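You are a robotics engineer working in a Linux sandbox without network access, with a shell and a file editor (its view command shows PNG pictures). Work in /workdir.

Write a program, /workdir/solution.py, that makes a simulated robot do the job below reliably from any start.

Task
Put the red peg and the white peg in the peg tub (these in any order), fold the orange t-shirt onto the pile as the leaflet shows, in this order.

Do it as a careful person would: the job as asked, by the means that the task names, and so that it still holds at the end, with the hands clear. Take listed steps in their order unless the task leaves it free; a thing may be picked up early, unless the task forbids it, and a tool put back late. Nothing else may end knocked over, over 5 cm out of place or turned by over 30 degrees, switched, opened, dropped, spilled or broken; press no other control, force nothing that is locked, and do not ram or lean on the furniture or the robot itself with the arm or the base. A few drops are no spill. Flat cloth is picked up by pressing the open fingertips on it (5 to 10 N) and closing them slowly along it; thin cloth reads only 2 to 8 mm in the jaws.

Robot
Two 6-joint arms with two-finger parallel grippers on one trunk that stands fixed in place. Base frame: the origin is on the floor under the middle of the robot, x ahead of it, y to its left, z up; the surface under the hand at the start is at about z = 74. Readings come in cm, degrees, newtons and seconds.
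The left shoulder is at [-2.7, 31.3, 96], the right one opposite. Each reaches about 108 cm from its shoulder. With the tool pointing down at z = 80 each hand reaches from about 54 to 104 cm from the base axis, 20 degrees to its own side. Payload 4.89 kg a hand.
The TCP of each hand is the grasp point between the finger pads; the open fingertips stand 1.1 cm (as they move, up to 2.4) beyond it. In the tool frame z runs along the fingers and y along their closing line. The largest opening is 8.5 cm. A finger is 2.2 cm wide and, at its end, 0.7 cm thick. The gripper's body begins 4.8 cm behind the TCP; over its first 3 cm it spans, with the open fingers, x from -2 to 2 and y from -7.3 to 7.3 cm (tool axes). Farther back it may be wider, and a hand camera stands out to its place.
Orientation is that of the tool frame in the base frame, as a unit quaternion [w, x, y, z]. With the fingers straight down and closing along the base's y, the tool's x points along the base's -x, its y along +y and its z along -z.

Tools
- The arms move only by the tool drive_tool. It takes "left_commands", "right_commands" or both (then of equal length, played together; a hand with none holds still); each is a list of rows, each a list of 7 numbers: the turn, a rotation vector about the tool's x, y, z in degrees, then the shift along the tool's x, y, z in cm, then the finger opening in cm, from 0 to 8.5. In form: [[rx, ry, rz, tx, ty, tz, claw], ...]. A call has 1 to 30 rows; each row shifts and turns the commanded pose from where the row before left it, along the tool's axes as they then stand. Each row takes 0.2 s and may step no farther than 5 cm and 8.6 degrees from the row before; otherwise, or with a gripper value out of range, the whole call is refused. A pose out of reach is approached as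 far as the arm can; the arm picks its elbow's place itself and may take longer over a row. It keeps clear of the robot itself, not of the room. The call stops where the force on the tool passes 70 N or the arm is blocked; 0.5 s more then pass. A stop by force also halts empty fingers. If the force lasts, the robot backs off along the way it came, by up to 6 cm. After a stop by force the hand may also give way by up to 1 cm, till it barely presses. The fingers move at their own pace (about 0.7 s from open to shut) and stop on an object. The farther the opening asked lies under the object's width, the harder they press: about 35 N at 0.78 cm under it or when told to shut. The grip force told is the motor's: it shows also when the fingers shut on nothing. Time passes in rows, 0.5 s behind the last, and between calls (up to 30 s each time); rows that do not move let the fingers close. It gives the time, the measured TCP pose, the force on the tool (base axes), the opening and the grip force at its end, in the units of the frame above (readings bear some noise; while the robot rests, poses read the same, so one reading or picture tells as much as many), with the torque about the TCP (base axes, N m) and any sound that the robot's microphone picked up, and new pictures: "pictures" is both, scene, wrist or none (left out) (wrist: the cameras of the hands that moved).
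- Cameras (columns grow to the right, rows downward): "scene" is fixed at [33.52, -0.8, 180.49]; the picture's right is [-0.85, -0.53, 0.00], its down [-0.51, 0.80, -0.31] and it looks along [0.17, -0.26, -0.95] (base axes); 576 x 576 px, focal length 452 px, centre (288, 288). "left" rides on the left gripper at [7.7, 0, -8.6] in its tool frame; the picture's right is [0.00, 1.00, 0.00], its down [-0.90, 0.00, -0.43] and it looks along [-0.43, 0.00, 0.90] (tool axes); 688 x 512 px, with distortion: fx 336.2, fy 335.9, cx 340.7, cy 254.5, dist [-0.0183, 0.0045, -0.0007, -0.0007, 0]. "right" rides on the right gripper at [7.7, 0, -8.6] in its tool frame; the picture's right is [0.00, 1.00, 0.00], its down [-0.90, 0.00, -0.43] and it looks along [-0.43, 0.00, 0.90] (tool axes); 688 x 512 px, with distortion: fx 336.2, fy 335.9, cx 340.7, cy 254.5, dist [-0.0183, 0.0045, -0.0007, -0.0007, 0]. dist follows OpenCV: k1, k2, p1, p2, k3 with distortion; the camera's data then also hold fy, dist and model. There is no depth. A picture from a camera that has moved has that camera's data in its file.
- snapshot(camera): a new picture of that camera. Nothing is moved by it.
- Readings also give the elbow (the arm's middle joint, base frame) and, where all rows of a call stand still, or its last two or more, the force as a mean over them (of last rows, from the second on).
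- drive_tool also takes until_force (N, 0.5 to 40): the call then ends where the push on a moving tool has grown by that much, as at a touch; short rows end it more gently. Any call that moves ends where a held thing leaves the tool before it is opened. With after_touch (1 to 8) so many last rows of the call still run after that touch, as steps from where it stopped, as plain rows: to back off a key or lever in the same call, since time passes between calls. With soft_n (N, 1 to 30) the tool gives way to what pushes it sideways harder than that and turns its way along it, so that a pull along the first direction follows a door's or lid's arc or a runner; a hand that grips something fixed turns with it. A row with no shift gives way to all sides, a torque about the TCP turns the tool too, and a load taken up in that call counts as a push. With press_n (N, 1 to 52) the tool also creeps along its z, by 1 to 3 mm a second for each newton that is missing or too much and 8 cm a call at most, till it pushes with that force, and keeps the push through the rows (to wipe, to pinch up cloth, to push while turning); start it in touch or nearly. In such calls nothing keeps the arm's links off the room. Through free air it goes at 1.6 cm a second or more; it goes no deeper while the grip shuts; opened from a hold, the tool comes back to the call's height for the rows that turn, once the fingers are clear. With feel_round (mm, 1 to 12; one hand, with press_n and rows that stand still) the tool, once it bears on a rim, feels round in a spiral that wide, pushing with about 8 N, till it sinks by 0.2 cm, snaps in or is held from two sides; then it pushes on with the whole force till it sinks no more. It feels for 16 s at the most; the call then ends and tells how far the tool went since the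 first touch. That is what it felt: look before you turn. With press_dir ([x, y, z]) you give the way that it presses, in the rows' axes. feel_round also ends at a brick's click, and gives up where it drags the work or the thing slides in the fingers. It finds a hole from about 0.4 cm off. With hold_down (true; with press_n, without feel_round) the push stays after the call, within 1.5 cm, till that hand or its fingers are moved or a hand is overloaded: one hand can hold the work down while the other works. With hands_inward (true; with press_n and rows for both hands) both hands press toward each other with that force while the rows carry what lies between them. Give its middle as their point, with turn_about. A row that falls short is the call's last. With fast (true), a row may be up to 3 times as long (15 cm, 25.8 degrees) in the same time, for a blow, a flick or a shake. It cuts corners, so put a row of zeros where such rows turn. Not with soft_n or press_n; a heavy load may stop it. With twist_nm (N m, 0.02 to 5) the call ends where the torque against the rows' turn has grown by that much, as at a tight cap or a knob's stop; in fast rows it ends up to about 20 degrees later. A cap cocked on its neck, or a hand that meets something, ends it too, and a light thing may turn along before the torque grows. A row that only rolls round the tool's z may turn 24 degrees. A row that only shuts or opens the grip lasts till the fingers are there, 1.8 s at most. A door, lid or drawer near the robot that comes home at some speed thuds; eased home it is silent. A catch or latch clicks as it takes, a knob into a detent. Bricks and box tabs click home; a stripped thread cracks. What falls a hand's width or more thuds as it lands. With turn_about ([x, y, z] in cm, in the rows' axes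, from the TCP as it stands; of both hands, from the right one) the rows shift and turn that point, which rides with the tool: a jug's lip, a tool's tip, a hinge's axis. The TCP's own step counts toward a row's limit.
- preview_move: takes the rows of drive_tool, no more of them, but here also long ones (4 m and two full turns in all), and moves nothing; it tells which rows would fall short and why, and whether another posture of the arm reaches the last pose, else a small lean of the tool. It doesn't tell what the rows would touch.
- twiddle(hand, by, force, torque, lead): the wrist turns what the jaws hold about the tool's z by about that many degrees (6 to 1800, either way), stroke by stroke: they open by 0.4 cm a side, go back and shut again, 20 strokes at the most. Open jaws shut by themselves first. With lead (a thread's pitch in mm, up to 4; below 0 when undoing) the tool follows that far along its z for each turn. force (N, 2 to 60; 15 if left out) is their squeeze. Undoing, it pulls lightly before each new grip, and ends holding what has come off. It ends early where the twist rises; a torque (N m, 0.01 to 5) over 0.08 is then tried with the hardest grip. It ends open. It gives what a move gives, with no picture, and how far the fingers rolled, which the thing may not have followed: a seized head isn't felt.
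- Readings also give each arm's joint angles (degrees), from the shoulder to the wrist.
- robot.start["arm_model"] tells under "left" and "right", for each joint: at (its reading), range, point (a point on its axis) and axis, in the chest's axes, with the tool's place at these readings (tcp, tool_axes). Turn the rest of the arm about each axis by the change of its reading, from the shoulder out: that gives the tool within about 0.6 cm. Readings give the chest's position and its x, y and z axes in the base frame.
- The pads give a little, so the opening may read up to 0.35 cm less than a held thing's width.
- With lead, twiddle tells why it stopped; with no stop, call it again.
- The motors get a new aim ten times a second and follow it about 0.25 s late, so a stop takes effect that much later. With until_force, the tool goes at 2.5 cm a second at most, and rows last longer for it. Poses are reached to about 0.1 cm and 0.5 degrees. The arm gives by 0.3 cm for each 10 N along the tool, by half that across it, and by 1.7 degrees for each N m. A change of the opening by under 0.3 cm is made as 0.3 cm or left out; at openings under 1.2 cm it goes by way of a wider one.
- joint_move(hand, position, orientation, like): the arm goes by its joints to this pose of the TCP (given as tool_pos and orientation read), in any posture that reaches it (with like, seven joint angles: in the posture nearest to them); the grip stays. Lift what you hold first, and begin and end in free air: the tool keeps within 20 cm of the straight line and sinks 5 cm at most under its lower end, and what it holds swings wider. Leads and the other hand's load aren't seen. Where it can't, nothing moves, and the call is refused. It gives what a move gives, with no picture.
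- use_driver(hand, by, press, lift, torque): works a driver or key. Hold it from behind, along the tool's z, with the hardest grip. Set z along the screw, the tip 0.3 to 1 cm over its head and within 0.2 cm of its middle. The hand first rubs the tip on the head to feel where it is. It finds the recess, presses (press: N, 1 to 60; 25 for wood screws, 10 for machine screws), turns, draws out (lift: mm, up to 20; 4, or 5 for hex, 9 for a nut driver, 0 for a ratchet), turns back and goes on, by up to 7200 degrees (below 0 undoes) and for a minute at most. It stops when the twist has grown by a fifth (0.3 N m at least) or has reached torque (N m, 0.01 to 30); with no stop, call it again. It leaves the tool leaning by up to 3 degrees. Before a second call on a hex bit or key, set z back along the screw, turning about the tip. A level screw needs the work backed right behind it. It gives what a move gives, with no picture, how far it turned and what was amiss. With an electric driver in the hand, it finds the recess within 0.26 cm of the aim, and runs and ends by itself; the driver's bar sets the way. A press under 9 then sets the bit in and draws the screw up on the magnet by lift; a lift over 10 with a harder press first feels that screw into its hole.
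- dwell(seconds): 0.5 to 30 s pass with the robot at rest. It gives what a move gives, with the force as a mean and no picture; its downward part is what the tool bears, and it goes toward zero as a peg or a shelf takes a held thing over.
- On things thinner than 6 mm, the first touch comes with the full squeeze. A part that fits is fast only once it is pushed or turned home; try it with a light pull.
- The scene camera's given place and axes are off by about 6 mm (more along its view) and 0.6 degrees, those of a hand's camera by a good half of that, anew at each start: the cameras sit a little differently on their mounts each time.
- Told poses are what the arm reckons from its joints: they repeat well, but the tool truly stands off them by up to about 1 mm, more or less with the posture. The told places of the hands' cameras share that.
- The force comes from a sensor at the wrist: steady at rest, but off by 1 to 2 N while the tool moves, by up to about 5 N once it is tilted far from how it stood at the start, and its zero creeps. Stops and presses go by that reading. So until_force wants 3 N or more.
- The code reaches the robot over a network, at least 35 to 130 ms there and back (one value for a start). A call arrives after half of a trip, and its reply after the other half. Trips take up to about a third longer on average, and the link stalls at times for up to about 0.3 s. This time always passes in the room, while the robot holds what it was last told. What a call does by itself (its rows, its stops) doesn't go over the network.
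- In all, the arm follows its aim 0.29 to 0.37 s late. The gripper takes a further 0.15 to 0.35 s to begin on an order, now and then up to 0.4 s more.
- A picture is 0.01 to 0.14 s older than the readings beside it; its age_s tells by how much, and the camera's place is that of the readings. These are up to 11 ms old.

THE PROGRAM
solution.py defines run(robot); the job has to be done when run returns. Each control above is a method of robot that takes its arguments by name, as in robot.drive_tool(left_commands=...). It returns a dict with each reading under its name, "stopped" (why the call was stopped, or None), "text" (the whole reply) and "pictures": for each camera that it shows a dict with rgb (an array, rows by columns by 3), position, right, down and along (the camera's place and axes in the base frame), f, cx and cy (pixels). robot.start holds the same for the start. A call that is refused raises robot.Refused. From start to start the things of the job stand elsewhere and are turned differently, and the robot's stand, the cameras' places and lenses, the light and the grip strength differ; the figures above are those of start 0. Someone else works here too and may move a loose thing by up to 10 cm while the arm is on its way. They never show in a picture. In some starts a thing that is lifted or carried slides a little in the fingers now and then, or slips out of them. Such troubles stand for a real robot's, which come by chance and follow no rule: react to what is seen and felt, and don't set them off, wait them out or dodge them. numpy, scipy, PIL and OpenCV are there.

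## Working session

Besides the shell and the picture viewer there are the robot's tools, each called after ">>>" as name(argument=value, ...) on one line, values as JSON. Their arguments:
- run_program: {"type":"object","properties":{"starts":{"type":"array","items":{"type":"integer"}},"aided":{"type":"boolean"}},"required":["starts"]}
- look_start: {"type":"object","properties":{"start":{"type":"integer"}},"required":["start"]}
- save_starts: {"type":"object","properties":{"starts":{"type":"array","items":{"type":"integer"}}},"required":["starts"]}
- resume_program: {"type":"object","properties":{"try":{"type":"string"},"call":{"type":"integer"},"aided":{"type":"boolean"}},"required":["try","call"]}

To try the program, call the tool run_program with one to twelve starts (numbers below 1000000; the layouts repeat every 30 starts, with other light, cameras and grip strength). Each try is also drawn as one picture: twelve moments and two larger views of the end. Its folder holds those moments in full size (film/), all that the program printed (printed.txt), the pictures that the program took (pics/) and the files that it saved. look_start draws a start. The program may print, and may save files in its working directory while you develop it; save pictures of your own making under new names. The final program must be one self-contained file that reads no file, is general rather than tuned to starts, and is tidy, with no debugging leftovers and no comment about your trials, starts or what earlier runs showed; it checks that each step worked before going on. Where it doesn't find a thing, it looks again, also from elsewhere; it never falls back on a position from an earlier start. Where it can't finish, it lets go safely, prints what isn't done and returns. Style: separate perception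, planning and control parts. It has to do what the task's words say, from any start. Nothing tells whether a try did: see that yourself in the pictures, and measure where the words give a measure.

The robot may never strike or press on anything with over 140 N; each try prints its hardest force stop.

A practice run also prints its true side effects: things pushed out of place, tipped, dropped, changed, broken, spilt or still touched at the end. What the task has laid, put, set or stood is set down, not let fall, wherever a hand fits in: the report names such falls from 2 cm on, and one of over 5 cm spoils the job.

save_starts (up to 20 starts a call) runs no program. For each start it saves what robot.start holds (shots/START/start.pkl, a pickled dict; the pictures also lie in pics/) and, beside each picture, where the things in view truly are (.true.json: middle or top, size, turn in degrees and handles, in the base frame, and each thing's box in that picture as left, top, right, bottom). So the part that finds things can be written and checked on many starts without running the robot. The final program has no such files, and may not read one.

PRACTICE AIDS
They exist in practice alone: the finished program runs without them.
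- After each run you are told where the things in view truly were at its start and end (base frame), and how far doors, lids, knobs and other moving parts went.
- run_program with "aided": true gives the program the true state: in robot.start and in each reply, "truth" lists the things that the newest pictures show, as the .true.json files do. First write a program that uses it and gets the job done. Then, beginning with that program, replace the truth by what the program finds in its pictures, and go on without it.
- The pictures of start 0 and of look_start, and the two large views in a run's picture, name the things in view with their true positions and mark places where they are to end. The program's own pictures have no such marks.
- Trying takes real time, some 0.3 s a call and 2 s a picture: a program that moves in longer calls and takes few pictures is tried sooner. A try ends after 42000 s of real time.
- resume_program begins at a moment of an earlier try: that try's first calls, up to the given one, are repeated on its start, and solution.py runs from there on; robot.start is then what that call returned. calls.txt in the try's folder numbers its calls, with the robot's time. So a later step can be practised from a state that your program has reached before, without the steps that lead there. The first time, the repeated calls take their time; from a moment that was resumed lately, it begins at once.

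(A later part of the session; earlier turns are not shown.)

```bash
cd /workdir; cat src/50_job.py
```

```text
# ---------------------------------------------------------------- control: the job

# The gap between the arms and how far outward an idle one rests, tried in this order.
CAUTION = ((2.5, 40), (4.0, 15), (5.5, 65))
LEAFLET = Box(Frame(np.array([70., 25.]), 0), np.array([15., 32.]), 27)
PACE = {'lift': {}, 'back': {'step': 3, 'rest': 4}, 'swing': {'fast': True}, 'raise': {'step': 3.5},
        'carry': {'step': 3.5, 'rest': 2}, 'lay': {'step': 3.5}, 'wipe': {'step': 1.5}}


class Job:
    def __init__(self, robot):
        self.hands = Hands(robot)
        self.arms = {hand: Arm(hand, self.hands.frame) for hand in HANDS}
        self.boxes, self.tried = {}, []
        self.pile_place = self.place = self.middle = None

    # ---- moving and looking

    def checked(self, search, legs_of):
        """What search finds with the least caution that the robot's preview accepts, else the first it finds."""
        first = None
        for gap, outward in CAUTION:
            found = search(Router(self.arms, list(self.boxes.values()), gap, outward), self.hands.spots())
            if found and self.hands.can_follow(legs_of(found)):
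                return found
            first = first or found
            if not first and outward == CAUTION[1][1]:
                break
        return first

    def go(self, goals):
        """Takes the empty hands to goals, or to rest. Tells whether there was a way."""
        legs = self.checked(lambda router, start: router.travel(start, goals), lambda legs: legs)
        if legs:
            self.hands.follow(legs['travel'], opening=dict.fromkeys(goals, 8.5))
        return bool(legs)

    def approach(self, moves):
        """Plans the best of the moves and takes the hands over its holds."""
        moves = list(moves)
        plan = self.checked(lambda router, start: router.best_plan(start, moves), lambda plan: plan.legs)
        if plan is None:
            raise Trouble('it is out of reach')
        self.hands.follow(plan.legs['travel'], opening={hand: hold.opening for hand, hold in plan.move.holds.items()})
        return plan

    def view(self, centre, radius, height, hands=HANDS):
        """A picture of a disc by a hand's camera, or None."""
        hands = sorted(hands, key=lambda hand: self.arms[hand].distance(centre))
        for hand, spot in Router(self.arms, [], *CAUTION[0]).viewpoints(hands, np.asarray(centre), radius, height):
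            if self.go({hand: spot}):
                return self.hands.picture(hand)
        return None

    def look(self, name, find, centre, radius, height=0.0, hands=HANDS):
        """What find makes of a picture of a disc; failing that, of pictures from farther off and from either side."""
        for wider, eyes in ((0, hands), (6, hands[:1]), (6, hands[-1:]), (14, hands)):
            picture = self.view(centre, radius + wider, height, eyes)
            found = None if picture is None else find(picture)
            if found is not None:
                return found
        raise Trouble(f'the {name} was not found')

    @staticmethod
    def repeat(name, look, done, act, tries):
        """Looks and acts in turn till the step is seen to be done, or so many times; gives what was seen last."""
        TAG[0] = name
        seen = look()
        for _ in range(tries):
            if done(seen):
                break
            try:
                act(seen)
            except Trouble as trouble:
                print(f'{name}: {trouble}')
            seen = look()
        return seen

    def until(self, name, look, done, act, tries):
        """The same for a step without which the job can't go on."""
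        seen = self.repeat(name, look, done, act, tries)
        if not done(seen):
            raise Trouble(f'{name} did not work')
        return seen

    # ---- the table

    def set_frame(self, inner):
        """Works from now on in a frame that is given in the present one."""
        frame = Frame(self.hands.frame.outer(inner.origin), self.hands.frame.angle + inner.angle)
        self.pile_place = inner.local(self.pile_place)
        self.place = self.place._replace(frame=Frame(inner.local(self.place.frame.origin), 0))
        self.hands.set_frame(frame)
        self.arms = {hand: Arm(hand, frame) for hand in HANDS}

    def survey(self):
        for outward in (40, 65, 15):
            self.go({hand: arm.rest(outward) for hand, arm in self.arms.items()})
            layout = find_layout(self.hands.picture('scene'))
            if layout:
                break
        else:
            raise Trouble('the pile and the shirt were not found')
        self.pile_place, heap, frame = layout
        self.place = Place(Frame(heap, 0), 20, 0.8)
        self.set_frame(frame)
        self.boxes = {'leaflet': LEAFLET, 'heap': Box(self.place.frame, np.array([3.5, 3.5]), 10)}
        about = self.pile_place[0] + np.array([-4.5, 4.5])
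        self.set_frame(self.look('edge of the table',
                                 lambda picture: table_frame(picture, self.pile_place, 0, 4, about), (8, 5), 26))
        self.see_pile()

    def see_pile(self):
        pile = self.look('pile', lambda picture: find_pile(picture, self.pile_place), self.pile_place, 16, PILE_HEIGHT)
        self.boxes['pile'], self.pile_place = pile, pile.frame.origin
        return pile

    def see_tub(self):
        """The tub, and the colours of the pegs that are in it."""
        def find(picture):
            tub = find_tub(picture, near)
            return tub and (tub, [colour for colour in PEGS if peg_in_tub(picture, colour, tub)])

        if 'tub' in self.boxes:
            near = self.boxes['tub'].frame.origin
        else:
            near = self.pile_place + [22, 0]
            near = self.look('tub', find, near, 22, TUB_HEIGHT)[0].frame.origin
        self.boxes['tub'], pegs = self.look('tub', find, near, 11, TUB_HEIGHT)
        return self.boxes['tub'], pegs

    # ---- the pegs

    def see_pegs(self, colours):
        """The frames of those pegs that are found, each with the height of what it lies on: the pile or the table."""
        pile, tub = self.boxes['pile'], self.boxes['tub']
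        round_pile = [pile.frame.outer(place) for place in ((16, 0), (0, 14), (0, -14), (16, 16), (16, -16))]
        for centre, radius in [(pile.frame.origin, 13), *((place, 15) for place in round_pile), (pile.frame.origin, 18)]:
            picture, pegs = self.view(centre, radius, PILE_HEIGHT), {}
            for colour, floor in product(colours, (0.0, PILE_HEIGHT)) if picture else ():
                peg = find_peg(picture, colour, centre, radius, floor)
                if peg and (pile.distance(peg.origin) == 0) == (floor > 0) and tub.distance(peg.origin) > 0:
                    pegs[colour] = peg, floor
            if pegs:
                return pegs
        raise Trouble(f'the {colours[0]} peg was not found')

    def move_peg(self, colours, tub):
        """Moves the peg that has been tried least."""
        pegs = self.see_pegs(colours)
        colour = min(pegs, key=self.tried.count)
        self.tried.append(colour)
        peg, floor = pegs.pop(colour)
        plan = self.approach(peg_moves(peg, floor, [other for other, _ in pegs.values()], tub, PEGS[colour]))
        ((hand, hold),), legs = plan.move.holds.items(), plan.legs
        opening = hold.opening
        try:
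            self.hands.follow(legs['down'], until_force=5)
            there = find_peg(self.hands.picture(hand), colour, peg.origin, 1.5, floor, peg.angle + np.array([-8, 0, 8]))
            if there is None or self.hands.spots()[hand][2] > floor + 1.0:
                raise Trouble('the peg is not between the fingers')
            self.hands.grip({hand: [0.8] * 3})
            if not 1.1 < self.hands.width(hand) < 2.3:
                raise Trouble('the fingers did not get the peg')
            self.carry_peg(hand, legs, tub)
            opening = self.hands.width(hand) + 0.9
        finally:
            self.hands.let_go([hand], opening, 9)

    def carry_peg(self, hand, legs, tub):
        """Lowers the peg into the tub; if the tub isn't there any more, back to where it was taken."""
        self.hands.follow(legs['carry'])
        shift = tub_shift(self.hands.picture(hand), tub)
        if shift is None or np.linalg.norm(shift) < 2:
            self.hands.follow(legs['lower'], until_force=5)
            if self.hands.spots()[hand][2] < 2.8:
                return
        self.hands.follow({hand: legs['carry'][hand][::-1]})
        self.hands.follow(legs['down'], until_force=5)
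        raise Trouble('the way into the tub is not free')

    def stow_pegs(self):
        def move_next(seen):
            tub, stowed = seen
            self.move_peg([colour for colour in PEGS if colour not in stowed], tub)

        self.until('stowing the pegs', self.see_tub, lambda seen: len(seen[1]) == len(PEGS), move_next, 9)

    # ---- the shirt

    def see_shirt(self, hands=HANDS):
        """The points that the shirt covers."""
        frame, radius, height = self.place
        return self.look('shirt', lambda picture: find_shirt(picture, frame.origin, height), frame.origin, radius,
                         height, hands)

    def measure(self, straight, guide=None):
        return Outline(self.see_shirt(), self.place.frame.angle, straight, guide)

    def has_cloth(self, hand, hold):
        if not hold.least < self.hands.width(hand) < 1.8:
            return False
        if not hold.sweeps:
            return True
        spot = self.hands.spots()[hand]
        return left_behind(self.hands.picture(hand), Frame(spot[:2], hold.closing), PILE_HEIGHT * (spot[2] > 3)) < 1.2

    def take_hold(self, plan):
        """Pinches the cloth. A hand that did not get it well lets go and tries again, harder."""
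        holds = plan.move.holds
        for harder in (0, 3, 6):
            if harder:
                self.hands.let_go(holds, 2.5, 3)
                self.hands.follow({hand: plan.legs['travel'][hand][-1:] for hand in holds},
                                  opening={hand: hold.opening for hand, hold in holds.items()})
            self.hands.follow({hand: plan.legs['down'][hand] for hand in holds}, step=3.1)
            self.hands.pinch(holds, harder)
            holds = {hand: hold for hand, hold in holds.items() if not self.has_cloth(hand, hold)}
            if not holds:
                return
        if any(hold.sweeps or not 0.08 < self.hands.width(hand) < 1.8 for hand, hold in holds.items()):
            raise Trouble('the fingers did not get the cloth')

    def handle(self, moves):
        """Pinches the cloth, does the best of the moves and lets go; after trouble, where it took hold."""
        plan = self.approach(moves)
        holds, legs = plan.move.holds, {name: leg for name, leg in plan.legs.items() if name != 'travel'}
        try:
            self.take_hold(plan)
            for name in plan.move.legs:
                if name == 'spread':
                    self.spread(legs)
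                    continue
                if name == 'wipe':
                    self.hands.grip({hand: [2.5] * 2 for hand in holds})
                self.hands.follow(legs[name], **PACE[name])
                if name == 'raise':
                    self.aim(legs, plan.move.mark)
            self.place = plan.move.result
        except Trouble:
            self.hands.retrace(list(legs.values()))
            raise
        finally:
            self.hands.let_go(holds, 3.6, 7)

    def spread(self, legs):
        """Parts the hands till the cloth is taut, and makes them keep a little less than that span."""
        self.hands.follow(legs['spread'], until_force=3.5)
        spots = self.hands.spots()
        more = min(2.0, spots['left'][1] - spots['right'][1] - 1 - SLEEVE_SPAN)
        legs['lay'] = {hand: legs['lay'][hand] + [0, SIDE[hand] * more / 2, 0, 0, 0, 0] for hand in HANDS}

    def aim(self, legs, collar):
        """Shifts the rest of the hem's way by as much as the collar lies off its mark."""
        shift = collar_shift([self.hands.picture(hand) for hand in HANDS], collar)
        for name in ('lay', 'wipe') if shift is not None else ():
            legs[name] = {hand: legs[name][hand] + [*shift, 0, 0, 0, 0] for hand in HANDS}

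    def open_heap(self):
        def see():
            if 'heap' not in self.boxes:
                return self.see_shirt()
            return common(*(self.see_shirt((hand,)) for hand in HANDS))

        def lift(points):
            self.boxes['heap'] = replace(self.boxes.get('heap', heap), frame=Frame(points.mean(0), 0))
            self.handle([*sleeve_moves(points, self.middle),
                         *(replace(move, penalty=60) for move in fetch_moves(points, self.middle))])
            del self.boxes['heap']

        heap = self.boxes['heap']
        self.until('spreading the sleeves', see, lambda points: np.ptp(points[:, 1]) > 35, lift, 4)
        self.boxes.pop('heap', None)

    def lay_flat(self):
        """Swings the shirt out till it lies smooth, or at last with no more than a pleat."""
        def is_flat(points, slack=0.0):
            try:
                return Outline(points, 0, 22.5).lies_open(slack)
            except Trouble:
                return False

        reach = min(arm.distance((36, self.middle + 10)) for arm in self.arms.values())
        hem = np.interp(reach, [97, 102, 108], [4.6, 3.5, 2.2])
        points = self.repeat('laying the shirt flat', self.see_shirt, is_flat,
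                             lambda points: self.handle(hem_moves(points, self.middle, hem)), 3)
        if not is_flat(points, 1.0):
            raise Trouble('the shirt does not lie flat')
        return Outline(points, 0, 22.5)

    def fold_side(self, side, half_width, body, guide, pull=0.0):
        """Folds one side in, going by the other side, which lies so far to the left of the middle line."""
        def see():
            return self.measure(22.5, guide)

        self.until('folding a side in', see, lambda shirt: not flap_places(shirt, side, half_width),
                   lambda shirt: self.handle(side_moves(shirt, side, half_width, body, self.things(), pull)), 4)
        return self.repeat('tucking a side in', see, lambda shirt: bulge(shirt, side, half_width)[1] < V.get('bulge', MOST_BULGE),
                           lambda shirt: self.handle(tuck_moves(shirt, side, half_width)), V.get('tucks', 2))

    def fold_sides(self, shirt):
        """The right side first; if the left one is out of reach of both hands, the shirt is drawn over in that fold."""
        half_width, body = self.boxes['pile'].half[1] - 0.5, shirt.width / 2
        router = Router(self.arms, list(self.boxes.values()), *CAUTION[0])
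        plan = router.best_plan(self.hands.spots(), side_moves(shirt, 1, half_width, body, [], 0, alone=False))
        room = shirt.frame.origin[1] - half_width - self.left_of_things() - V.get('gap', 2.0)
        pull = room if room > 3 and (plan is None or plan.cost > 30 or V.get('pull')) else 0
        shirt = self.fold_side(-1, half_width, body, body, pull)
        folded = np.nanmedian(shirt.edge(-1, np.arange(3, 22.5)))
        self.fold_side(1, np.clip(2 * half_width - folded, half_width - 0.9, half_width + 0.4), body, -folded)

    def things(self):
        return [self.boxes['pile'], self.boxes['tub']]

    def left_of_things(self):
        return max(self.boxes['pile'].corners[:, 1].max(), self.boxes['tub'].corners[:, 1].max() - 1.8)

    def fold_hem(self):
        """The farther off the shirt lies, the nearer its fold is drawn, if need be over the table's edge."""
        def fold(shirt):
            far = max(self.arms[hand].distance((27, shirt.middle.origin[1] + SIDE[hand] * CARRY_SIDE)) for hand in HANDS)
            self.handle(hem_up_moves(shirt, V.get('foldat', np.interp(far, [83, 93], [3.5, -5.5]))))

        length = 2 * self.boxes['pile'].half[0]
        self.until('folding the hem up', lambda: self.measure(35), lambda shirt: shirt.length < length + 5, fold, 3)

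    def see_packet(self):
        """The folded shirt and its outline. One that hangs over the edge is taken to be as long as the pile."""
        frame, radius, height = self.place
        points, face_up = self.look('shirt', lambda picture: find_packet(picture, frame.origin, height), frame.origin,
                                    radius, height)
        shirt, pile = Outline(points, frame.angle, 19), self.boxes['pile']
        if np.abs([shirt.length, shirt.width] - 2 * pile.half).max() > 6:
            raise Trouble('the shirt has come unfolded')
        floor = pile.height if pile.distance(shirt.middle.origin) == 0 else 0.0
        length = 2 * pile.half[0] - 0.3 if shirt.frame.origin[0] < 0 else shirt.length
        return Packet(Frame(shirt.frame.outer([shirt.length - length / 2, 0]), shirt.frame.angle), length,
                      shirt.collar_tips(CARRY_SIDE) + [length - shirt.length, 0], floor, face_up), shirt

    def carry_on(self, packet):
        """Carries the folded shirt onto the pile or, where the hands can't turn it so far at once, half the way."""
        pile = self.boxes['pile']
        goal = packet._replace(frame=pile.frame, floor=pile.height, face_up=True)
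        moves = list(carry_moves(packet, goal))
        router = Router(self.arms, list(self.boxes.values()), *CAUTION[0])
        if abs(wrap(goal.frame.angle - packet.frame.angle + 180 * (not packet.face_up))) > 150:
            direct = None if V.get('two') else router.best_plan(self.hands.spots(), moves)
            if direct:
                return self.handle([direct.move])
            moves = []
            for place in halfway_places(packet, self.arms, self.things(), V.get('early', True))[:4]:
                onward = router.best_plan(self.hands.spots(), carry_moves(place, goal))
                moves += [replace(move, penalty=move.penalty + onward.cost) for move in carry_moves(packet, place) if onward]
        self.handle(moves)

    def stack(self):
        pile = self.see_pile()
        self.until('turning the shirt over', lambda: self.see_packet()[0], lambda packet: packet.face_up and packet.floor,
                   self.carry_on, 5)
        _, shirt = self.repeat('squaring the shirt', self.see_packet,
                               lambda seen: misfit(seen[1], pile) < V.get('misfit', 2.3),
                               lambda seen: self.carry_on(seen[0]), V.get('shifts', 1))
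        if faults(shirt, pile):
            raise Trouble('the shirt is folded, but ' + ' and '.join(faults(shirt, pile)))

    def fold_shirt(self):
        self.see_pile()
        self.middle = max(self.left_of_things() + 24.8, self.arms['left'].base[1] - V.get('mid', 64))
        self.open_heap()
        self.fold_sides(self.lay_flat())
        self.fold_hem()
        self.stack()


PEGS = {'white': -1, 'red': 1}


def run(robot):
    job = Job(robot)
    to_do = {'put the pegs in the tub': job.stow_pegs, 'fold the shirt onto the pile': job.fold_shirt}
    try:
        job.survey()
        for name, step in list(to_do.items()):
            step()
            del to_do[name]
    except Trouble as trouble:
        print(f'Not done: {"; ".join(to_do)} ({trouble}).')
    try:
        job.go({})
    except Trouble as trouble:
        print(f'The hands could not be drawn back ({trouble}).')
```

```bash
cd /workdir; cat dev/lib.py dev/carry.py dev/ed.py dev/mockall.sh dev/mock2.py; ls runs | tail -30
```

```text
import sys,pickle,glob,os,numpy as np,cv2
sys.path.insert(0,'/workdir/dev')
src=''.join(open(f).read() for f in sorted(glob.glob('/workdir/src/[1-3]*.py')))
V={}
exec(compile(src,'src','exec'))
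def load(f): return pickle.load(open(f,'rb'))
def pk(run,start,pat): return sorted(glob.glob(f'/workdir/runs/{run:03d}_start{start}/p???_{pat}.pkl'))
def top(f,centre=None,half=30,h=.4,px=8,truth=True):
    "ortho picture, a up, b left"
    p=load(f); T=p.get('truth',{}).get('orange t-shirt')
    if centre is None: centre=(23,25)
    global PIXEL; old=PIXEL; PIXEL=1/px
    v=TopView(dict(p,on_hand=False),centre,half,h); PIXEL=old
    im=np.uint8(np.clip(v.rgb*v.seen[...,None],0,1)*255).copy()
    P=lambda q:(int((centre[1]+half-q[1])*px),int((centre[0]+half-q[0])*px))
    for k in range(-100,150,10):
        x,y=P((k,k)); cv2.line(im,(x,0),(x,5),(255,255,255)); cv2.line(im,(0,y),(5,y),(255,255,255))
        cv2.putText(im,str(k),(6,y+4),0,.3,(255,255,255)); cv2.putText(im,str(k),(x-6,14),0,.3,(255,255,255))
    if T and truth:
        for c,col in zip(T['own_corners']+[T['neck']],[(255,0,255),(0,0,255),(0,160,0),(0,255,255),(255,255,255)]): cv2.circle(im,P(c),2,col,-1)
    return im
def label(im,t):
    im=im.copy(); cv2.putText(im,t,(3,im.shape[0]-5),0,.45,(0,0,0),3); cv2.putText(im,t,(3,im.shape[0]-5),0,.45,(255,255,0),1); return im
def sheet(ims,cols,out='/tmp/s.png',size=None):
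    if size: ims=[cv2.resize(i,size,interpolation=cv2.INTER_AREA) for i in ims]
    H,W=max(i.shape[0] for i in ims),max(i.shape[1] for i in ims); rows=-(-len(ims)//cols); S=np.zeros((rows*H,cols*W,3),np.uint8)
    for k,i in enumerate(ims): S[k//cols*H:k//cols*H+i.shape[0],k%cols*W:k%cols*W+i.shape[1]]=i
    cv2.imwrite(out,S[...,::-1])
def name(f): return f.split('_start')[1].split('/')[0]+' '+os.path.basename(f)[1:-4]
def starts(run): return sorted(int(d.split('start')[1]) for d in glob.glob(f'/workdir/runs/{run:03d}_start*'))
def stage(run,pat,cols=4,S=None,**k): sheet([label(top(f,**k),name(f)) for s in S or starts(run) for f in pk(run,s,pat)],cols)
def raw(files,cols=4,size=(430,320),crop=None):
    ims=[]
    for f in files:
        im=load(f)['rgb']
        if crop: im=im[crop[1]:crop[3],crop[0]:crop[2]]
        ims.append(label(cv2.resize(im,size,interpolation=cv2.INTER_AREA),name(f)))
    sheet(ims,cols)
def story(run,S,pats=('s1_*','s2_*','s3_*','s4_*','spin_*','s5_*'),px=3,cols=None,half=33,centre=(21,15),out='/tmp/s.png'):
    "one row per start: every overview picture in which the shirt has changed"
    rows=[]
    for s in S:
        fs=sorted(f for p in pats for f in pk(run,s,p)); row=[]; last=None
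        for f in fs:
            p=load(f); T=p['truth'].get('orange t-shirt')
            if T is None: continue
            key=np.round(np.array(T['own_corners']),0)
            if last is not None and np.abs(key-last).max()<1.5: row.pop()
            last=key; row.append(label(top(f,centre=centre,half=half,px=px,h=.5 if T['centre'][2]<3 else 5),name(f).replace('_left','').replace('_right','')))
        rows.append(row)
    n=cols or max(map(len,rows)); ims=[]
    for r in rows: ims+=r+[np.zeros_like(rows[0][0])]*(-len(r)%n)
    sheet(ims,n,out)
from lib import *
import time
LL=pickle.load(open('/workdir/dev/layouts.pkl','rb'))
LEAFLET = Box(Frame(np.array([70., 25.]), 0), np.array([15., 32.]), 27)
def r1(x): return np.round(np.array(x,float),1).tolist()
def world(i):
    l=LL[i]; T=l['T']; F=Frame(l['u']*l['a0']+l['v']*l['b0'],l['th'])
    arms={h:Arm(h,F) for h in HANDS}
    pile=Box(Frame(F.local(T['pile']['centre'][:2]),wrap(T['pile']['yaw']+90-l['th'],180)),np.array([11.45,9.45]),4.2)
    tub=Box(Frame(F.local(T['peg tub']['centre'][:2]),T['peg tub']['yaw']-l['th']),np.array([7,5.5]),5) if 'peg tub' in T else Box(Frame(np.array([42,-4.]),-95),np.array([7,5.5]),5)
    return arms,pile,tub
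def why(R,move):
    legs=R.refined(move)
    for hand,hold in move.holds.items():
        keys=[hold.key(hold.hover,.5),hold.key(0,30)]+[k for l in legs.values() for k in l[hand]]
        for q in (90,-90):
            b=R.arms[hand].bearing(hold.point); y=b+wrap(hold.closing+q-b)
            print('        why',hand,r1(hold.point),round(y),'turn',round(keys[-1].turn),[len(R.options(hand,k,y+k.turn).spots) for k in keys])
def sub(f,a,b,n=1):
    s=open(f).read(); assert s.count(a)>=1,(f,a); open(f,'w').write(s.replace(a,b) if n==0 else s.replace(a,b,n))
def between(f,a,b,new):
    s=open(f).read(); i=s.index(a); j=s.index(b,i) if b else len(s); open(f,'w').write(s[:i]+new+s[j:])
G,P,R,M,C,J=['/workdir/src/'+x for x in ('10_geometry.py','20_perception.py','30_routes.py','35_moves.py','40_control.py','50_job.py')]
I='/workdir/dev/instr.py'
cd /workdir; OUT=/tmp/mocksol.py bash dev/mk.sh
printf '%s\n' "$@" | OMP_NUM_THREADS=1 xargs -P2 -n1 python3 -W ignore dev/mock2.py 2>&1 | cut -c1-260
"kinematic mock with drawn pictures"
import sys,pickle,json,numpy as np,os,cv2,time
sys.path.insert(0,'/workdir/dev')
from scipy.spatial.transform import Rotation as Rot
from ortho import project
import arm
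LL=pickle.load(open('/workdir/dev/layouts.pkl','rb'))
HALF=[(0,15.75),(24.7,15.75),(24.3,19.7),(32.3,23.3),(38.2,13),(42,4.3),(40.7,0)]
STRIP=[(0,9.4),(39.5,9.4),(42,4.3),(40.7,0)]
def sym(h,g=None): return np.array(h+[(a,-b) for a,b in (g or h)[::-1]],float)
class Mock:
    class Refused(Exception): pass
    def __init__(s,i,M):
        s.start=pickle.load(open(f'/workdir/shots/{i}/start.pkl','rb')); s.l=l=LL[i%30]; T=l['T']; s.M=M; s.i=i; s.st=dict(s.start); Frame=M['Frame']
        s.F=Frame(l['u']*l['a0']+l['v']*l['b0'],l['th']); fr=lambda o,d=0:Frame(np.array(o['centre'][:2]),o['yaw']+d)
        s.pile=fr(T['pile'],90); s.tub=fr(T['peg tub']) if 'peg tub' in T else Frame(s.F.outer([42,-4]),l['th']-95)
        s.pegs={c:[fr(T[c+' peg']) if c+' peg' in T else Frame(s.pile.outer([d,0]),s.pile.angle+80),5.5] for c,d in (('red',-3),('white',4))}
        A,B=[np.array(c[:2]) for c in T['orange t-shirt']['own_corners'][2:]]; d=(A-B)/20.5; n=np.array([-d[1],d[0]])
        s.shirt=np.array([A+2*d+n,A+2*d-n,(A+B)/2-9*n,B-2*d-n,B-2*d+n,(A+B)/2+9*n]); s.z=.8; s.sides=[HALF,HALF]
    def preview_move(s,**k): return dict(text='every row is in reach')
    def planned(s,p,job): s.job=job
    def done(s,p,H):
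        M=s.M; tag=M['SHORT'].get(M['TAG'][0],M['TAG'][0]); R=p.move.result.frame; R=M['Frame'](R.outer([-{'s1':10*('spread' in p.legs),'s2':20,'s3':21,'s3t':21,'s4':11.2,'s5':11.2,'s6':11.2}.get(tag,0),0]),R.angle); out=lambda q:H.frame.outer(R.outer(q)); s.z=.5
        if tag=='peg':
            h,=p.move.holds; c=min(s.pegs,key=lambda c:np.linalg.norm(s.pegs[c][0].origin-H.frame.outer(p.move.holds[h].point)))
            s.pegs[c]=[M['Frame'](out([0,0]),s.tub.angle),1.7]; s.z=.8
        elif tag=='s1':
            if 'spread' in p.legs: s.shirt=out(sym([(1.5,15.5),(0,14.5),(1,0)][::-1]+[(11,16),(16,22),(18,20),(17,0)]))
            else: s.shirt=s.shirt-s.shirt.mean(0)+out([0,0])
        elif tag=='s2': s.shirt=out(sym(HALF))
        elif tag=='s3':
            P=[R.local(k.point) for k in p.move.holds.values()]; side=int(s.sides[1] is not HALF and not getattr(s,'part',0)==-1)
            k=0 if side else 1
            if len(P)==1 and not getattr(s,'part',0):
                s.sides[k]=[(0,9.4),(10,9.4),(22,15),(24.3,17.7),(32.3,21.3),(38.2,13),(42,4.3),(40.7,0)] if P[0][0]<8 else [(0,5),(1.5,15.2),(6,15),(24,9.6),(39.5,9.4),(42,4.3),(40.7,0)]; s.part=-1 if k else 1
            else: s.sides[k]=STRIP if len(P)==2 else [(0,9.4),(16,11.4),(30,9.4),(39.5,9.4),(42,4.3),(40.7,0)]; s.part=0
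            s.shirt=out(sym(*s.sides))
        elif tag=='s3t': s.sides=[x if x is HALF else STRIP for x in s.sides]; s.shirt=out(sym(*s.sides))
        elif tag=='s4': s.shirt=out(sym([(0,9.6),(20,9.6),(22.5,4.3),(21.2,0)])); s.z=1.3
        elif tag in('s5','s6'):
            d=np.array(eval(os.environ.get('OFF','0,0')))*(tag=='s5'); s.shirt=out(d+sym([(0,9.6),(20,9.6),(22.5,4.3),(21.2,0)])); s.z=p.move.result.height
            if s.z>4 or M['V'].get('early',True): s.cat=out(d+sym([(0,3),(9,4)]))
    def drive_tool(s,**k):
        s.st=dict(s.st); n=0; M=s.M; tr={}
        for h in ('left','right'):
            q=s.st[h+'_orientation']; p=np.array(s.st[h+'_tool_pos']);R=Rot.from_quat([*q[1:],q[0]]).as_matrix(); m=3 if k.get('fast') else 1
            rows=k.get(h+'_commands') or [[0]*6+[s.st[h+'_width']]]*len(k.get('left_commands') or k['right_commands']); n=len(rows); assert 1<=n<=30; tr[h]=[]
            for r in rows:
                assert np.linalg.norm(r[:3])<=8.6*m and np.linalg.norm(r[3:6])<=5*m and 0<=r[6]<=8.5,r
                p=p+R@r[3:6];R=R@Rot.from_rotvec(r[:3],degrees=True).as_matrix(); tr[h].append((p,R))
            q=Rot.from_matrix(R).as_quat(); s.st[h+'_tool_pos']=p.round(2).tolist(); s.st[h+'_orientation']=[q[3],*q[:3]]; s.st[h+'_width']=1.8 if r[6]==.8 else max(.4,r[6])
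        for a,b in zip(tr['left'],tr['right']):
            A,B=arm.chain('left',*a),arm.chain('right',*b); g=arm.gap(A,B) if np.linalg.norm(a[0]-b[0])<45 else (99,)
            if g[0]<.8 or max(A['D'],B['D'])>81.2 or min(A['D'],B['D'])<19 or max(abs(A['roll']),abs(B['roll']))>172: print('  layout',s.i,M['TAG'][0],'t',round(s.st['time'],1),'gap',np.round(g,1),[(round(c['D'],1),round(c['roll'])) for c in (A,B)]); break
        s.st['time']+=n*.2+.6; s.st['stopped']=None; s.st['text']=''
        return s.st
    def snapshot(s,camera):
        p=dict(s.start['pictures'][camera]); M=s.M
        if camera!='scene':
            q=s.st[camera+'_orientation']; R=Rot.from_quat([*q[1:],q[0]]).as_matrix()
            p.update(position=np.array(s.st[camera+'_tool_pos'])+R@[7.7,0,-8.6],right=R[:,1],down=R@[-.9026,0,-.4306],along=R@[-.4306,0,.9026])
        im=np.full_like(p['rgb'],(170,170,170)); q={k:v for k,v in p.items() if k!='dist'}
        def draw(poly,z,col):
            P=np.column_stack([poly,[74+z]*len(poly)]); P=np.concatenate([np.linspace(a,b,30) for a,b in zip(P,np.roll(P,-1,0))])
            P=P[(P-p['position'])@np.array(p['along'])>3]
            if len(P): cv2.fillPoly(im,[np.int32(project(q,P)*8)],col,cv2.LINE_AA,3)
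        box=lambda a,b:np.array([[a,b],[a,-b],[-a,-b],[-a,b]])
        draw(s.F.outer(box(42,65)+[42,20]),0,(160,190,160)); draw(s.pile.outer(box(10.65,8.9)),4.2,(50,90,170)); draw(s.tub.outer(box(7,5.5)),5,(220,190,40))
        draw(s.shirt,s.z,(220,120,50))
        if hasattr(s,'cat'): draw(s.cat,s.z,(230,225,220))
        for c,(f,z) in s.pegs.items(): draw(f.outer(M['PEG_OUTLINE']),z,(200,40,40) if c=='red' else (240,240,235))
        p['rgb']=im
        if os.environ.get('PICS'): cv2.imwrite(f"m{M['NPIC'][0]+1:03d}.png",im[...,::-1])
        return dict(s.st,pictures={camera:p})
for i in sys.argv[1:]:
    os.makedirs(f'/tmp/mock/{i}',exist_ok=True); os.chdir(f'/tmp/mock/{i}'); t=time.time()
    M={'__name__':'__main__'}; exec(compile(open('/tmp/mocksol.py').read(),'/tmp/mocksol.py','exec'),M); M['V'].update(eval(os.environ.get('V','{}')))
    m=Mock(int(i),M); M['MOCK'].append(m); M['run'](m); log=open('log.txt').read().splitlines()
    plans=' '.join(w[1]+':'+(w[4]+('/'+w[6] if float(w[6]) else '') if w[3]=='cost' else 'NONE')+(f'({w[-1]})' if float(w[-1][:-1])>8 else '') for w in (l.split() for l in log if l.startswith('   plan')))
    print(i,'t',round(m.st['time']),'cpu',round(time.time()-t),plans,*['\n     '+l for l in log if not l.startswith((' ','AIM','MEAS','PILE','PEG','LAYOUT','END'))],*(['\n'+l for l in log[-8:]] if any('Traceback' in l for l in log) else []),flush=True)
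013_start164
013_start167
013_start168
013_start170
013_start175
013_start179
014_start180
014_start181
014_start182
014_start184
014_start186
014_start187
014_start190
014_start193
014_start194
014_start197
014_start205
014_start209
015_start210
015_start211
015_start212
015_start214
015_start217
015_start220
015_start222
015_start227
015_start230
015_start235
015_start236
015_start239
```

```bash
cd /workdir; for d in runs/015_start*; do echo $d $(grep -o 'real=[0-9]*' $d/log.txt | tail -1) $(grep -c 'press_n' $d/log.txt) $(awk '/picture.* s5 /{if(!f){print last; f=1}} /real=/{last=$2}' $d/log.txt); done; sed -n '/picture.* s3 /,$p' runs/015_start222/log.txt | cut -c1-230 | head -70
```

```text
runs/015_start210 real=11345 15 real=7202
runs/015_start211 real=8691 10 real=6578
runs/015_start212 real=9477 11 real=6167
runs/015_start214 real=8334 9 real=6763
runs/015_start217 real=8444 11 real=6626
runs/015_start220 real=11486 12 real=4799
runs/015_start222 real=7474 9 real=5159
runs/015_start227 real=8111 8 real=5923
runs/015_start230 real=6413 6 real=4749
runs/015_start235 real=5799 5
runs/015_start236 real=8399 9 real=6287
runs/015_start239 real=10569 16 real=7541
   picture 33 s3 left
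   truth s3 {'centre': [26.5, 24.1, 0.5], 'corners': [[40.0, 5.3, 0.9], [41.1, 42.1, 1.1], [5.2, 39.8, 0.8], [5.0, 8.6, 1.1]], 'top_z': 77.3, 'own_corners': [[5.5, 10.2, 0.7], [4.7, 39.0, 1.1], [35.0, 44.6, 0.1], [35.0, 3.9, 1.1]]
MEAS s3 [4.4, 23.8] -0.8 len 42.5 
     left [15.8, 15.9, 16.0, 16.0, 15.9, 15.9, 17.6, 21.6, 20.7, 15.1] 
     right [-16.0, -15.9, -15.9, -15.8, -15.5, -15.5, -17.4, -20.8, -19.5, -14.9]
   plan s3 2.5 cost 4.6 pen 0 {'l': [36.0, 3.1, 269.2], 'r': [7.0, 8.6, 269.2]} to [25.6, 23.5, -0.8] 0.6s
  t=160.6 real=2504 n=26   l:[36.0, 3.1, 6.7, -0.7, 7.9, 4.9] w=3.43 F=[0.5, 0.0, -0.4] r:[7.2, 8.7, 6.9, -0.9, 0.0, 4.9] w=3.56 F=[-0.6, -0.1, 0.4]
  t=161.8 real=2518 n=2   l:[36.0, 3.2, 0.7, -0.7, 7.9, 4.9] w=3.43 F=[0.8, 0.3, 0.2] r:[6.9, 8.5, 0.7, -0.9, 0.0, 4.9] w=3.56 F=[-0.7, 0.4, -0.2]
   picture 34 s3x0 left
   truth s3x0 {'centre': [26.5, 24.1, 0.5], 'corners': [[39.8, 5.2, 0.2], [41.1, 42.1, 1.1], [5.2, 39.8, 0.8], [5.0, 8.7, 1.1]], 'top_z': 77.0, 'own_corners': [[5.5, 10.2, 0.7], [4.7, 39.0, 1.1], [35.0, 44.6, 0.1], [34.7, 4.2, 1.2
   picture 35 s3x0 right
   truth s3x0 {'centre': [26.5, 24.1, 0.5], 'corners': [[39.8, 5.2, 0.2], [41.1, 42.1, 1.1], [5.2, 39.8, 0.8], [5.0, 8.6, 1.1]], 'top_z': 77.0, 'own_corners': [[5.5, 10.2, 0.7], [4.7, 39.0, 1.1], [35.0, 44.6, 0.1], [34.7, 4.2, 1.2
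  t=171.3 real=2878 n=12 {'press_n': 7.0}  l:[36.2, 3.3, 0.2, -0.7, 8.3, 4.9] w=0.32 F=[1.5, 0.7, 8.3] r:[7.0, 8.7, 0.2, -0.9, 0.4, 5.5] w=0.24 F=[0.4, 1.3, 6.0]
   picture 36 s3x1 left
   truth s3x1 {'centre': [26.3, 23.2, 0.5], 'corners': [[39.8, 4.4, 0.1], [40.5, 41.7, 1.1], [4.7, 38.5, 0.9], [4.8, 8.7, 1.3]], 'top_z': 76.9, 'own_corners': [[5.6, 9.1, 0.2], [4.2, 37.6, 1.1], [34.5, 44.4, 0.1], [34.3, 3.4, 0.4]
   picture 37 s3x1 right
   truth s3x1 {'centre': [26.3, 23.2, 0.5], 'corners': [[39.8, 4.5, 0.1], [40.5, 41.7, 1.1], [4.7, 38.5, 0.9], [4.8, 8.7, 1.3]], 'top_z': 76.9, 'own_corners': [[5.6, 9.1, 0.2], [4.2, 37.6, 1.1], [34.5, 44.4, 0.1], [34.3, 3.4, 0.4]
  t=173.9 real=2984 n=9   l:[36.2, 23.5, 1.5, -0.9, 2.6, -10.6] w=0.27 F=[-0.4, -0.1, -0.5] r:[6.4, 18.7, 1.3, -0.6, 3.4, -10.6] w=0.24 F=[0.6, -0.1, 0.7]
  t=175.7 real=3036 n=2   l:[36.2, 23.5, 1.5, -0.9, 2.6, -10.6] w=2.48 F=[-0.1, 0.0, -0.3] r:[6.5, 18.7, 1.2, -0.6, 3.4, -10.6] w=2.51 F=[-0.3, 0.2, 0.5]
  t=177.0 real=3072 n=3   l:[36.4, 26.5, 2.0, -0.6, 3.5, -10.5] w=2.48 F=[-0.3, 0.0, -0.2] r:[6.5, 21.7, 1.6, -0.7, 3.8, -10.5] w=2.51 F=[-0.1, 0.4, -0.3]
   picture 38 s3x2 left
   truth s3x2 {'centre': [26.1, 25.8, 0.7], 'corners': [[43.5, 13.2, 0.8], [40.5, 41.7, 1.1], [4.7, 38.6, 0.8], [3.6, 14.4, 0.3]], 'top_z': 77.4, 'own_corners': [[4.3, 18.7, 0.9], [4.3, 37.7, 1.1], [34.5, 44.4, 0.1], [35.0, 24.2, 
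   picture 39 s3x2 right
   truth s3x2 {'centre': [26.1, 25.8, 0.7], 'corners': [[43.5, 13.2, 0.8], [40.5, 41.7, 1.1], [4.7, 38.6, 0.8], [3.6, 14.4, 0.3]], 'top_z': 77.4, 'own_corners': [[4.3, 18.7, 0.9], [4.3, 37.7, 1.1], [34.5, 44.4, 0.1], [35.0, 24.2, 
  t=178.6 real=3101 n=2   l:[36.4, 26.5, 2.0, -0.6, 3.5, -10.5] w=3.59 F=[-0.4, -0.2, -0.2] r:[6.5, 21.7, 1.6, -0.7, 3.8, -10.5] w=3.65 F=[0.2, 0.4, -0.1]
  t=179.8 real=3108 n=2   l:[36.3, 26.5, 9.0, -0.6, 3.5, -10.5] w=3.59 F=[-0.3, 0.0, -0.6] r:[6.6, 21.8, 8.6, -0.7, 4.0, -10.5] w=3.65 F=[0.1, 0.5, -0.4]
  t=185.9 real=3127 n=26   l:[12.2, 27.3, 59.3, -16.2, 7.8, -2.4] w=8.48 F=[0.8, -0.5, -0.4] r:[-5.1, -73.6, 38.0, -40.1, -0.4, 0.4] w=3.65 F=[-0.7, 0.3, -0.5]
   picture 40 s3 left
   truth s3 {'centre': [26.1, 25.8, 0.7], 'corners': [[43.5, 13.2, 0.8], [40.5, 41.7, 1.1], [4.7, 38.6, 0.8], [3.6, 14.4, 0.3]], 'top_z': 77.4, 'own_corners': [[4.3, 18.7, 0.9], [4.3, 37.7, 1.1], [34.5, 44.4, 0.1], [35.0, 24.2, 0.
MEAS s3 [3.6, 22.5] 0.4 len 42.9 
     left [15.8, 16.0, 16.1, 15.9, 15.9, 15.8, 17.4, 22.0, 21.0, 16.7] 
     right [-9.2, -9.0, -9.7, -9.5, -9.3, -9.0, -8.8, -9.0, -9.5, -9.7]
  t=187.2 real=3134 n=2   l:[12.3, 27.4, 59.4, -16.2, 7.8, -2.2] w=8.48 F=[0.4, 0.1, -0.5] r:[-4.9, -73.6, 38.1, -40.0, 0.1, -0.3] w=3.65 F=[-0.9, 0.6, 0.5]
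   picture 41 s3t left
   truth s3t {'centre': [26.1, 25.8, 0.7], 'corners': [[43.5, 13.2, 0.8], [40.5, 41.7, 1.1], [4.7, 38.6, 0.8], [3.6, 14.4, 0.3]], 'top_z': 77.4, 'own_corners': [[4.3, 18.7, 0.9], [4.3, 37.7, 1.1], [34.5, 44.4, 0.1], [35.0, 24.2, 0
MEAS s3t [3.6, 22.5] 0.4 len 42.9 
     left [15.8, 15.9, 16.1, 15.9, 15.9, 16.0, 17.4, 22.0, 21.0, 16.7] 
     right [-9.2, -9.1, -9.7, -9.5, -9.3, -9.0, -8.8, -9.0, -9.4, -9.7]
  t=188.5 real=3140 n=2   l:[12.3, 27.3, 59.3, -16.0, 7.6, -2.0] w=8.48 F=[0.4, -0.1, -0.3] r:[-4.9, -73.5, 37.9, -40.0, 0.2, 0.2] w=3.65 F=[-0.5, 0.5, 0.2]
   picture 42 s3 left
   truth s3 {'centre': [26.1, 25.8, 0.7], 'corners': [[43.5, 13.2, 0.8], [40.5, 41.7, 1.1], [4.7, 38.6, 0.8], [3.6, 14.4, 0.3]], 'top_z': 77.4, 'own_corners': [[4.3, 18.7, 0.9], [4.3, 37.7, 1.1], [34.5, 44.4, 0.1], [35.0, 24.2, 0.
MEAS s3 [3.4, 22.2] 1.5 len 43.2 
     left [16.0, 16.1, 16.2, 15.9, 15.8, 15.9, 16.8, 21.7, 20.8, 17.0, 6.9] 
     right [-9.0, -8.9, -9.6, -9.5, -9.4, -9.1, -9.0, -9.4, -9.7, -10.2, -6.1]
   plan s3 2.5 cost 7.9 pen 0 {'l': [33.6, 43.9, 91.5], 'r': [6.2, 37.5, 91.5]} to [25.0, 22.8, 1.5] 0.6s
  t=196.0 real=3167 n=30   l:[33.6, 43.8, 6.6, 1.6, 4.1, -5.0] w=3.35 F=[0.0, -0.2, 0.2] r:[6.2, 37.4, 6.3, 1.6, 24.0, -4.6] w=3.32 F=[-0.1, 0.2, -0.1]
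  t=197.2 real=3192 n=2   l:[33.6, 43.8, 0.8, 1.6, 4.2, -5.0] w=3.35 F=[0.2, 0.0, 0.0] r:[6.2, 37.5, 0.7, 1.5, 24.0, -4.2] w=3.32 F=[-0.7, 0.2, 0.2]
   picture 43 s3x0 left
   truth s3x0 {'centre': [26.1, 25.8, 0.6], 'corners': [[43.5, 13.2, 0.8], [40.5, 41.7, 1.2], [4.7, 38.5, 0.8], [3.6, 14.4, 0.3]], 'top_z': 77.4, 'own_corners': [[4.3, 18.7, 0.9], [4.3, 37.7, 1.1], [34.6, 44.5, 0.1], [35.0, 24.2, 
   picture 44 s3x0 right
   truth s3x0 {'centre': [26.1, 25.8, 0.6], 'corners': [[43.5, 13.2, 0.8], [40.5, 41.7, 1.2], [4.7, 38.5, 0.8], [3.6, 14.4, 0.3]], 'top_z': 77.4, 'own_corners': [[4.3, 18.7, 0.9], [4.3, 37.7, 1.1], [34.6, 44.5, 0.1], [35.0, 24.2, 
  t=201.8 real=3435 n=12 {'press_n': 7.0}  l:[33.7, 43.8, 0.3, 1.5, 4.4, -5.1] w=0.35 F=[0.5, -1.9, 7.1] r:[6.7, 37.4, 0.1, 1.3, 24.3, -4.2] w=0.27 F=[0.3, -0.5, 8.2]
   picture 45 s3x1 left
   truth s3x1 {'centre': [26.0, 26.4, 0.6], 'corners': [[43.2, 13.3, 0.8], [40.5, 42.1, 0.7], [4.5, 38.0, 0.1], [3.0, 15.8, 0.3]], 'top_z': 77.4, 'own_corners': [[4.0, 20.0, 0.9], [5.0, 37.6, 1.8], [35.0, 43.8, 0.1], [34.8, 24.4, 
   picture 46 s3x1 right
   truth s3x1 {'centre': [26.0, 26.4, 0.6], 'corners': [[43.2, 13.3, 0.8], [40.5, 42.1, 0.7], [4.5, 38.0, 0.1], [3.0, 15.8, 0.3]], 'top_z': 77.4, 'own_corners': [[4.0, 20.0, 0.9], [5.0, 37.6, 1.8], [35.0, 43.8, 0.1], [34.8, 24.4, 
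  t=205.6 real=3561 n=10   l:[34.1, 21.7, 1.5, 1.4, -3.0, 11.0] w=0.32 F=[0.1, 0.5, 0.9] r:[5.4, 26.6, 1.2, 1.6, 2.0, 18.8] w=0.24 F=[-1.9, 0.4, -0.2]
  t=207.1 real=3611 n=2   l:[34.1, 21.7, 1.5, 1.4, -3.0, 11.0] w=2.51 F=[0.5, 0.1, 0.4] r:[5.5, 26.7, 1.2, 1.6, 2.0, 18.8] w=2.43 F=[-2.0, 0.2, -0.1]
  t=208.5 real=3657 n=3   l:[34.3, 18.5, 2.0, 1.4, -2.4, 10.6] w=2.51 F=[0.4, -0.3, 0.5] r:[5.5, 23.5, 1.6, 1.6, 2.5, 18.8] w=2.43 F=[-1.3, -0.1, -0.5]
   picture 47 s3x2 left
   truth s3x2 {'centre': [25.5, 23.0, 0.8], 'corners': [[43.2, 13.6, 0.8], [44.1, 32.9, 0.7], [3.5, 31.1, 1.3], [3.1, 14.1, 0.3]], 'top_z': 78.2, 'own_corners': [[3.8, 18.3, 0.9], [3.6, 25.4, 1.3], [34.9, 20.9, 2.4], [34.6, 24.3, 
   picture 48 s3x2 right
   truth s3x2 {'centre': [25.5, 23.0, 0.8], 'corners': [[43.2, 13.6, 0.8], [44.1, 32.9, 0.7], [3.5, 31.1, 1.3], [3.1, 14.1, 0.3]], 'top_z': 78.2, 'own_corners': [[3.8, 18.3, 0.9], [3.6, 25.4, 1.3], [34.9, 20.9, 2.4], [34.6, 24.3, 
  t=210.2 real=3710 n=2   l:[34.3, 18.5, 2.0, 1.4, -2.4, 10.5] w=3.65 F=[0.4, -0.3, 0.4] r:[5.5, 23.5, 1.6, 1.6, 3.1, 18.9] w=3.65 F=[-1.1, 0.0, -0.5]
  t=211.3 real=3737 n=2   l:[34.3, 18.5, 9.0, 1.3, -2.3, 10.4] w=3.65 F=[0.3, -0.2, 0.4] r:[5.6, 23.5, 8.6, 1.6, 3.1, 18.9] w=3.65 F=[-1.4, -0.3, -0.6]
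  t=218.2 real=3761 n=29   l:[11.6, 26.6, 59.3, -16.5, 7.6, -2.0] w=8.53 F=[0.3, -0.4, -0.2] r:[-4.8, -73.6, 38.1, -39.9, -0.1, 0.0] w=3.65 F=[-0.1, 0.8, 0.0]
   picture 49 s3 left
   truth s3 {'centre': [25.5, 23.0, 0.9], 'corners': [[43.2, 13.5, 0.8], [44.1, 32.9, 0.7], [3.5, 31.1, 1.3], [3.1, 14.1, 0.3]], 'top_z': 78.1, 'own_corners': [[3.8, 18.3, 0.9], [3.6, 25.4, 1.3], [34.8, 21.0, 2.8], [34.6, 24.4, 0.
MEAS s3 [2.8, 22.1] 1.1 len 43.1 
     left [8.6, 8.8, 8.9, 9.2, 9.5, 9.4, 9.4, 9.3, 9.4, 9.3, 7.5] 
```

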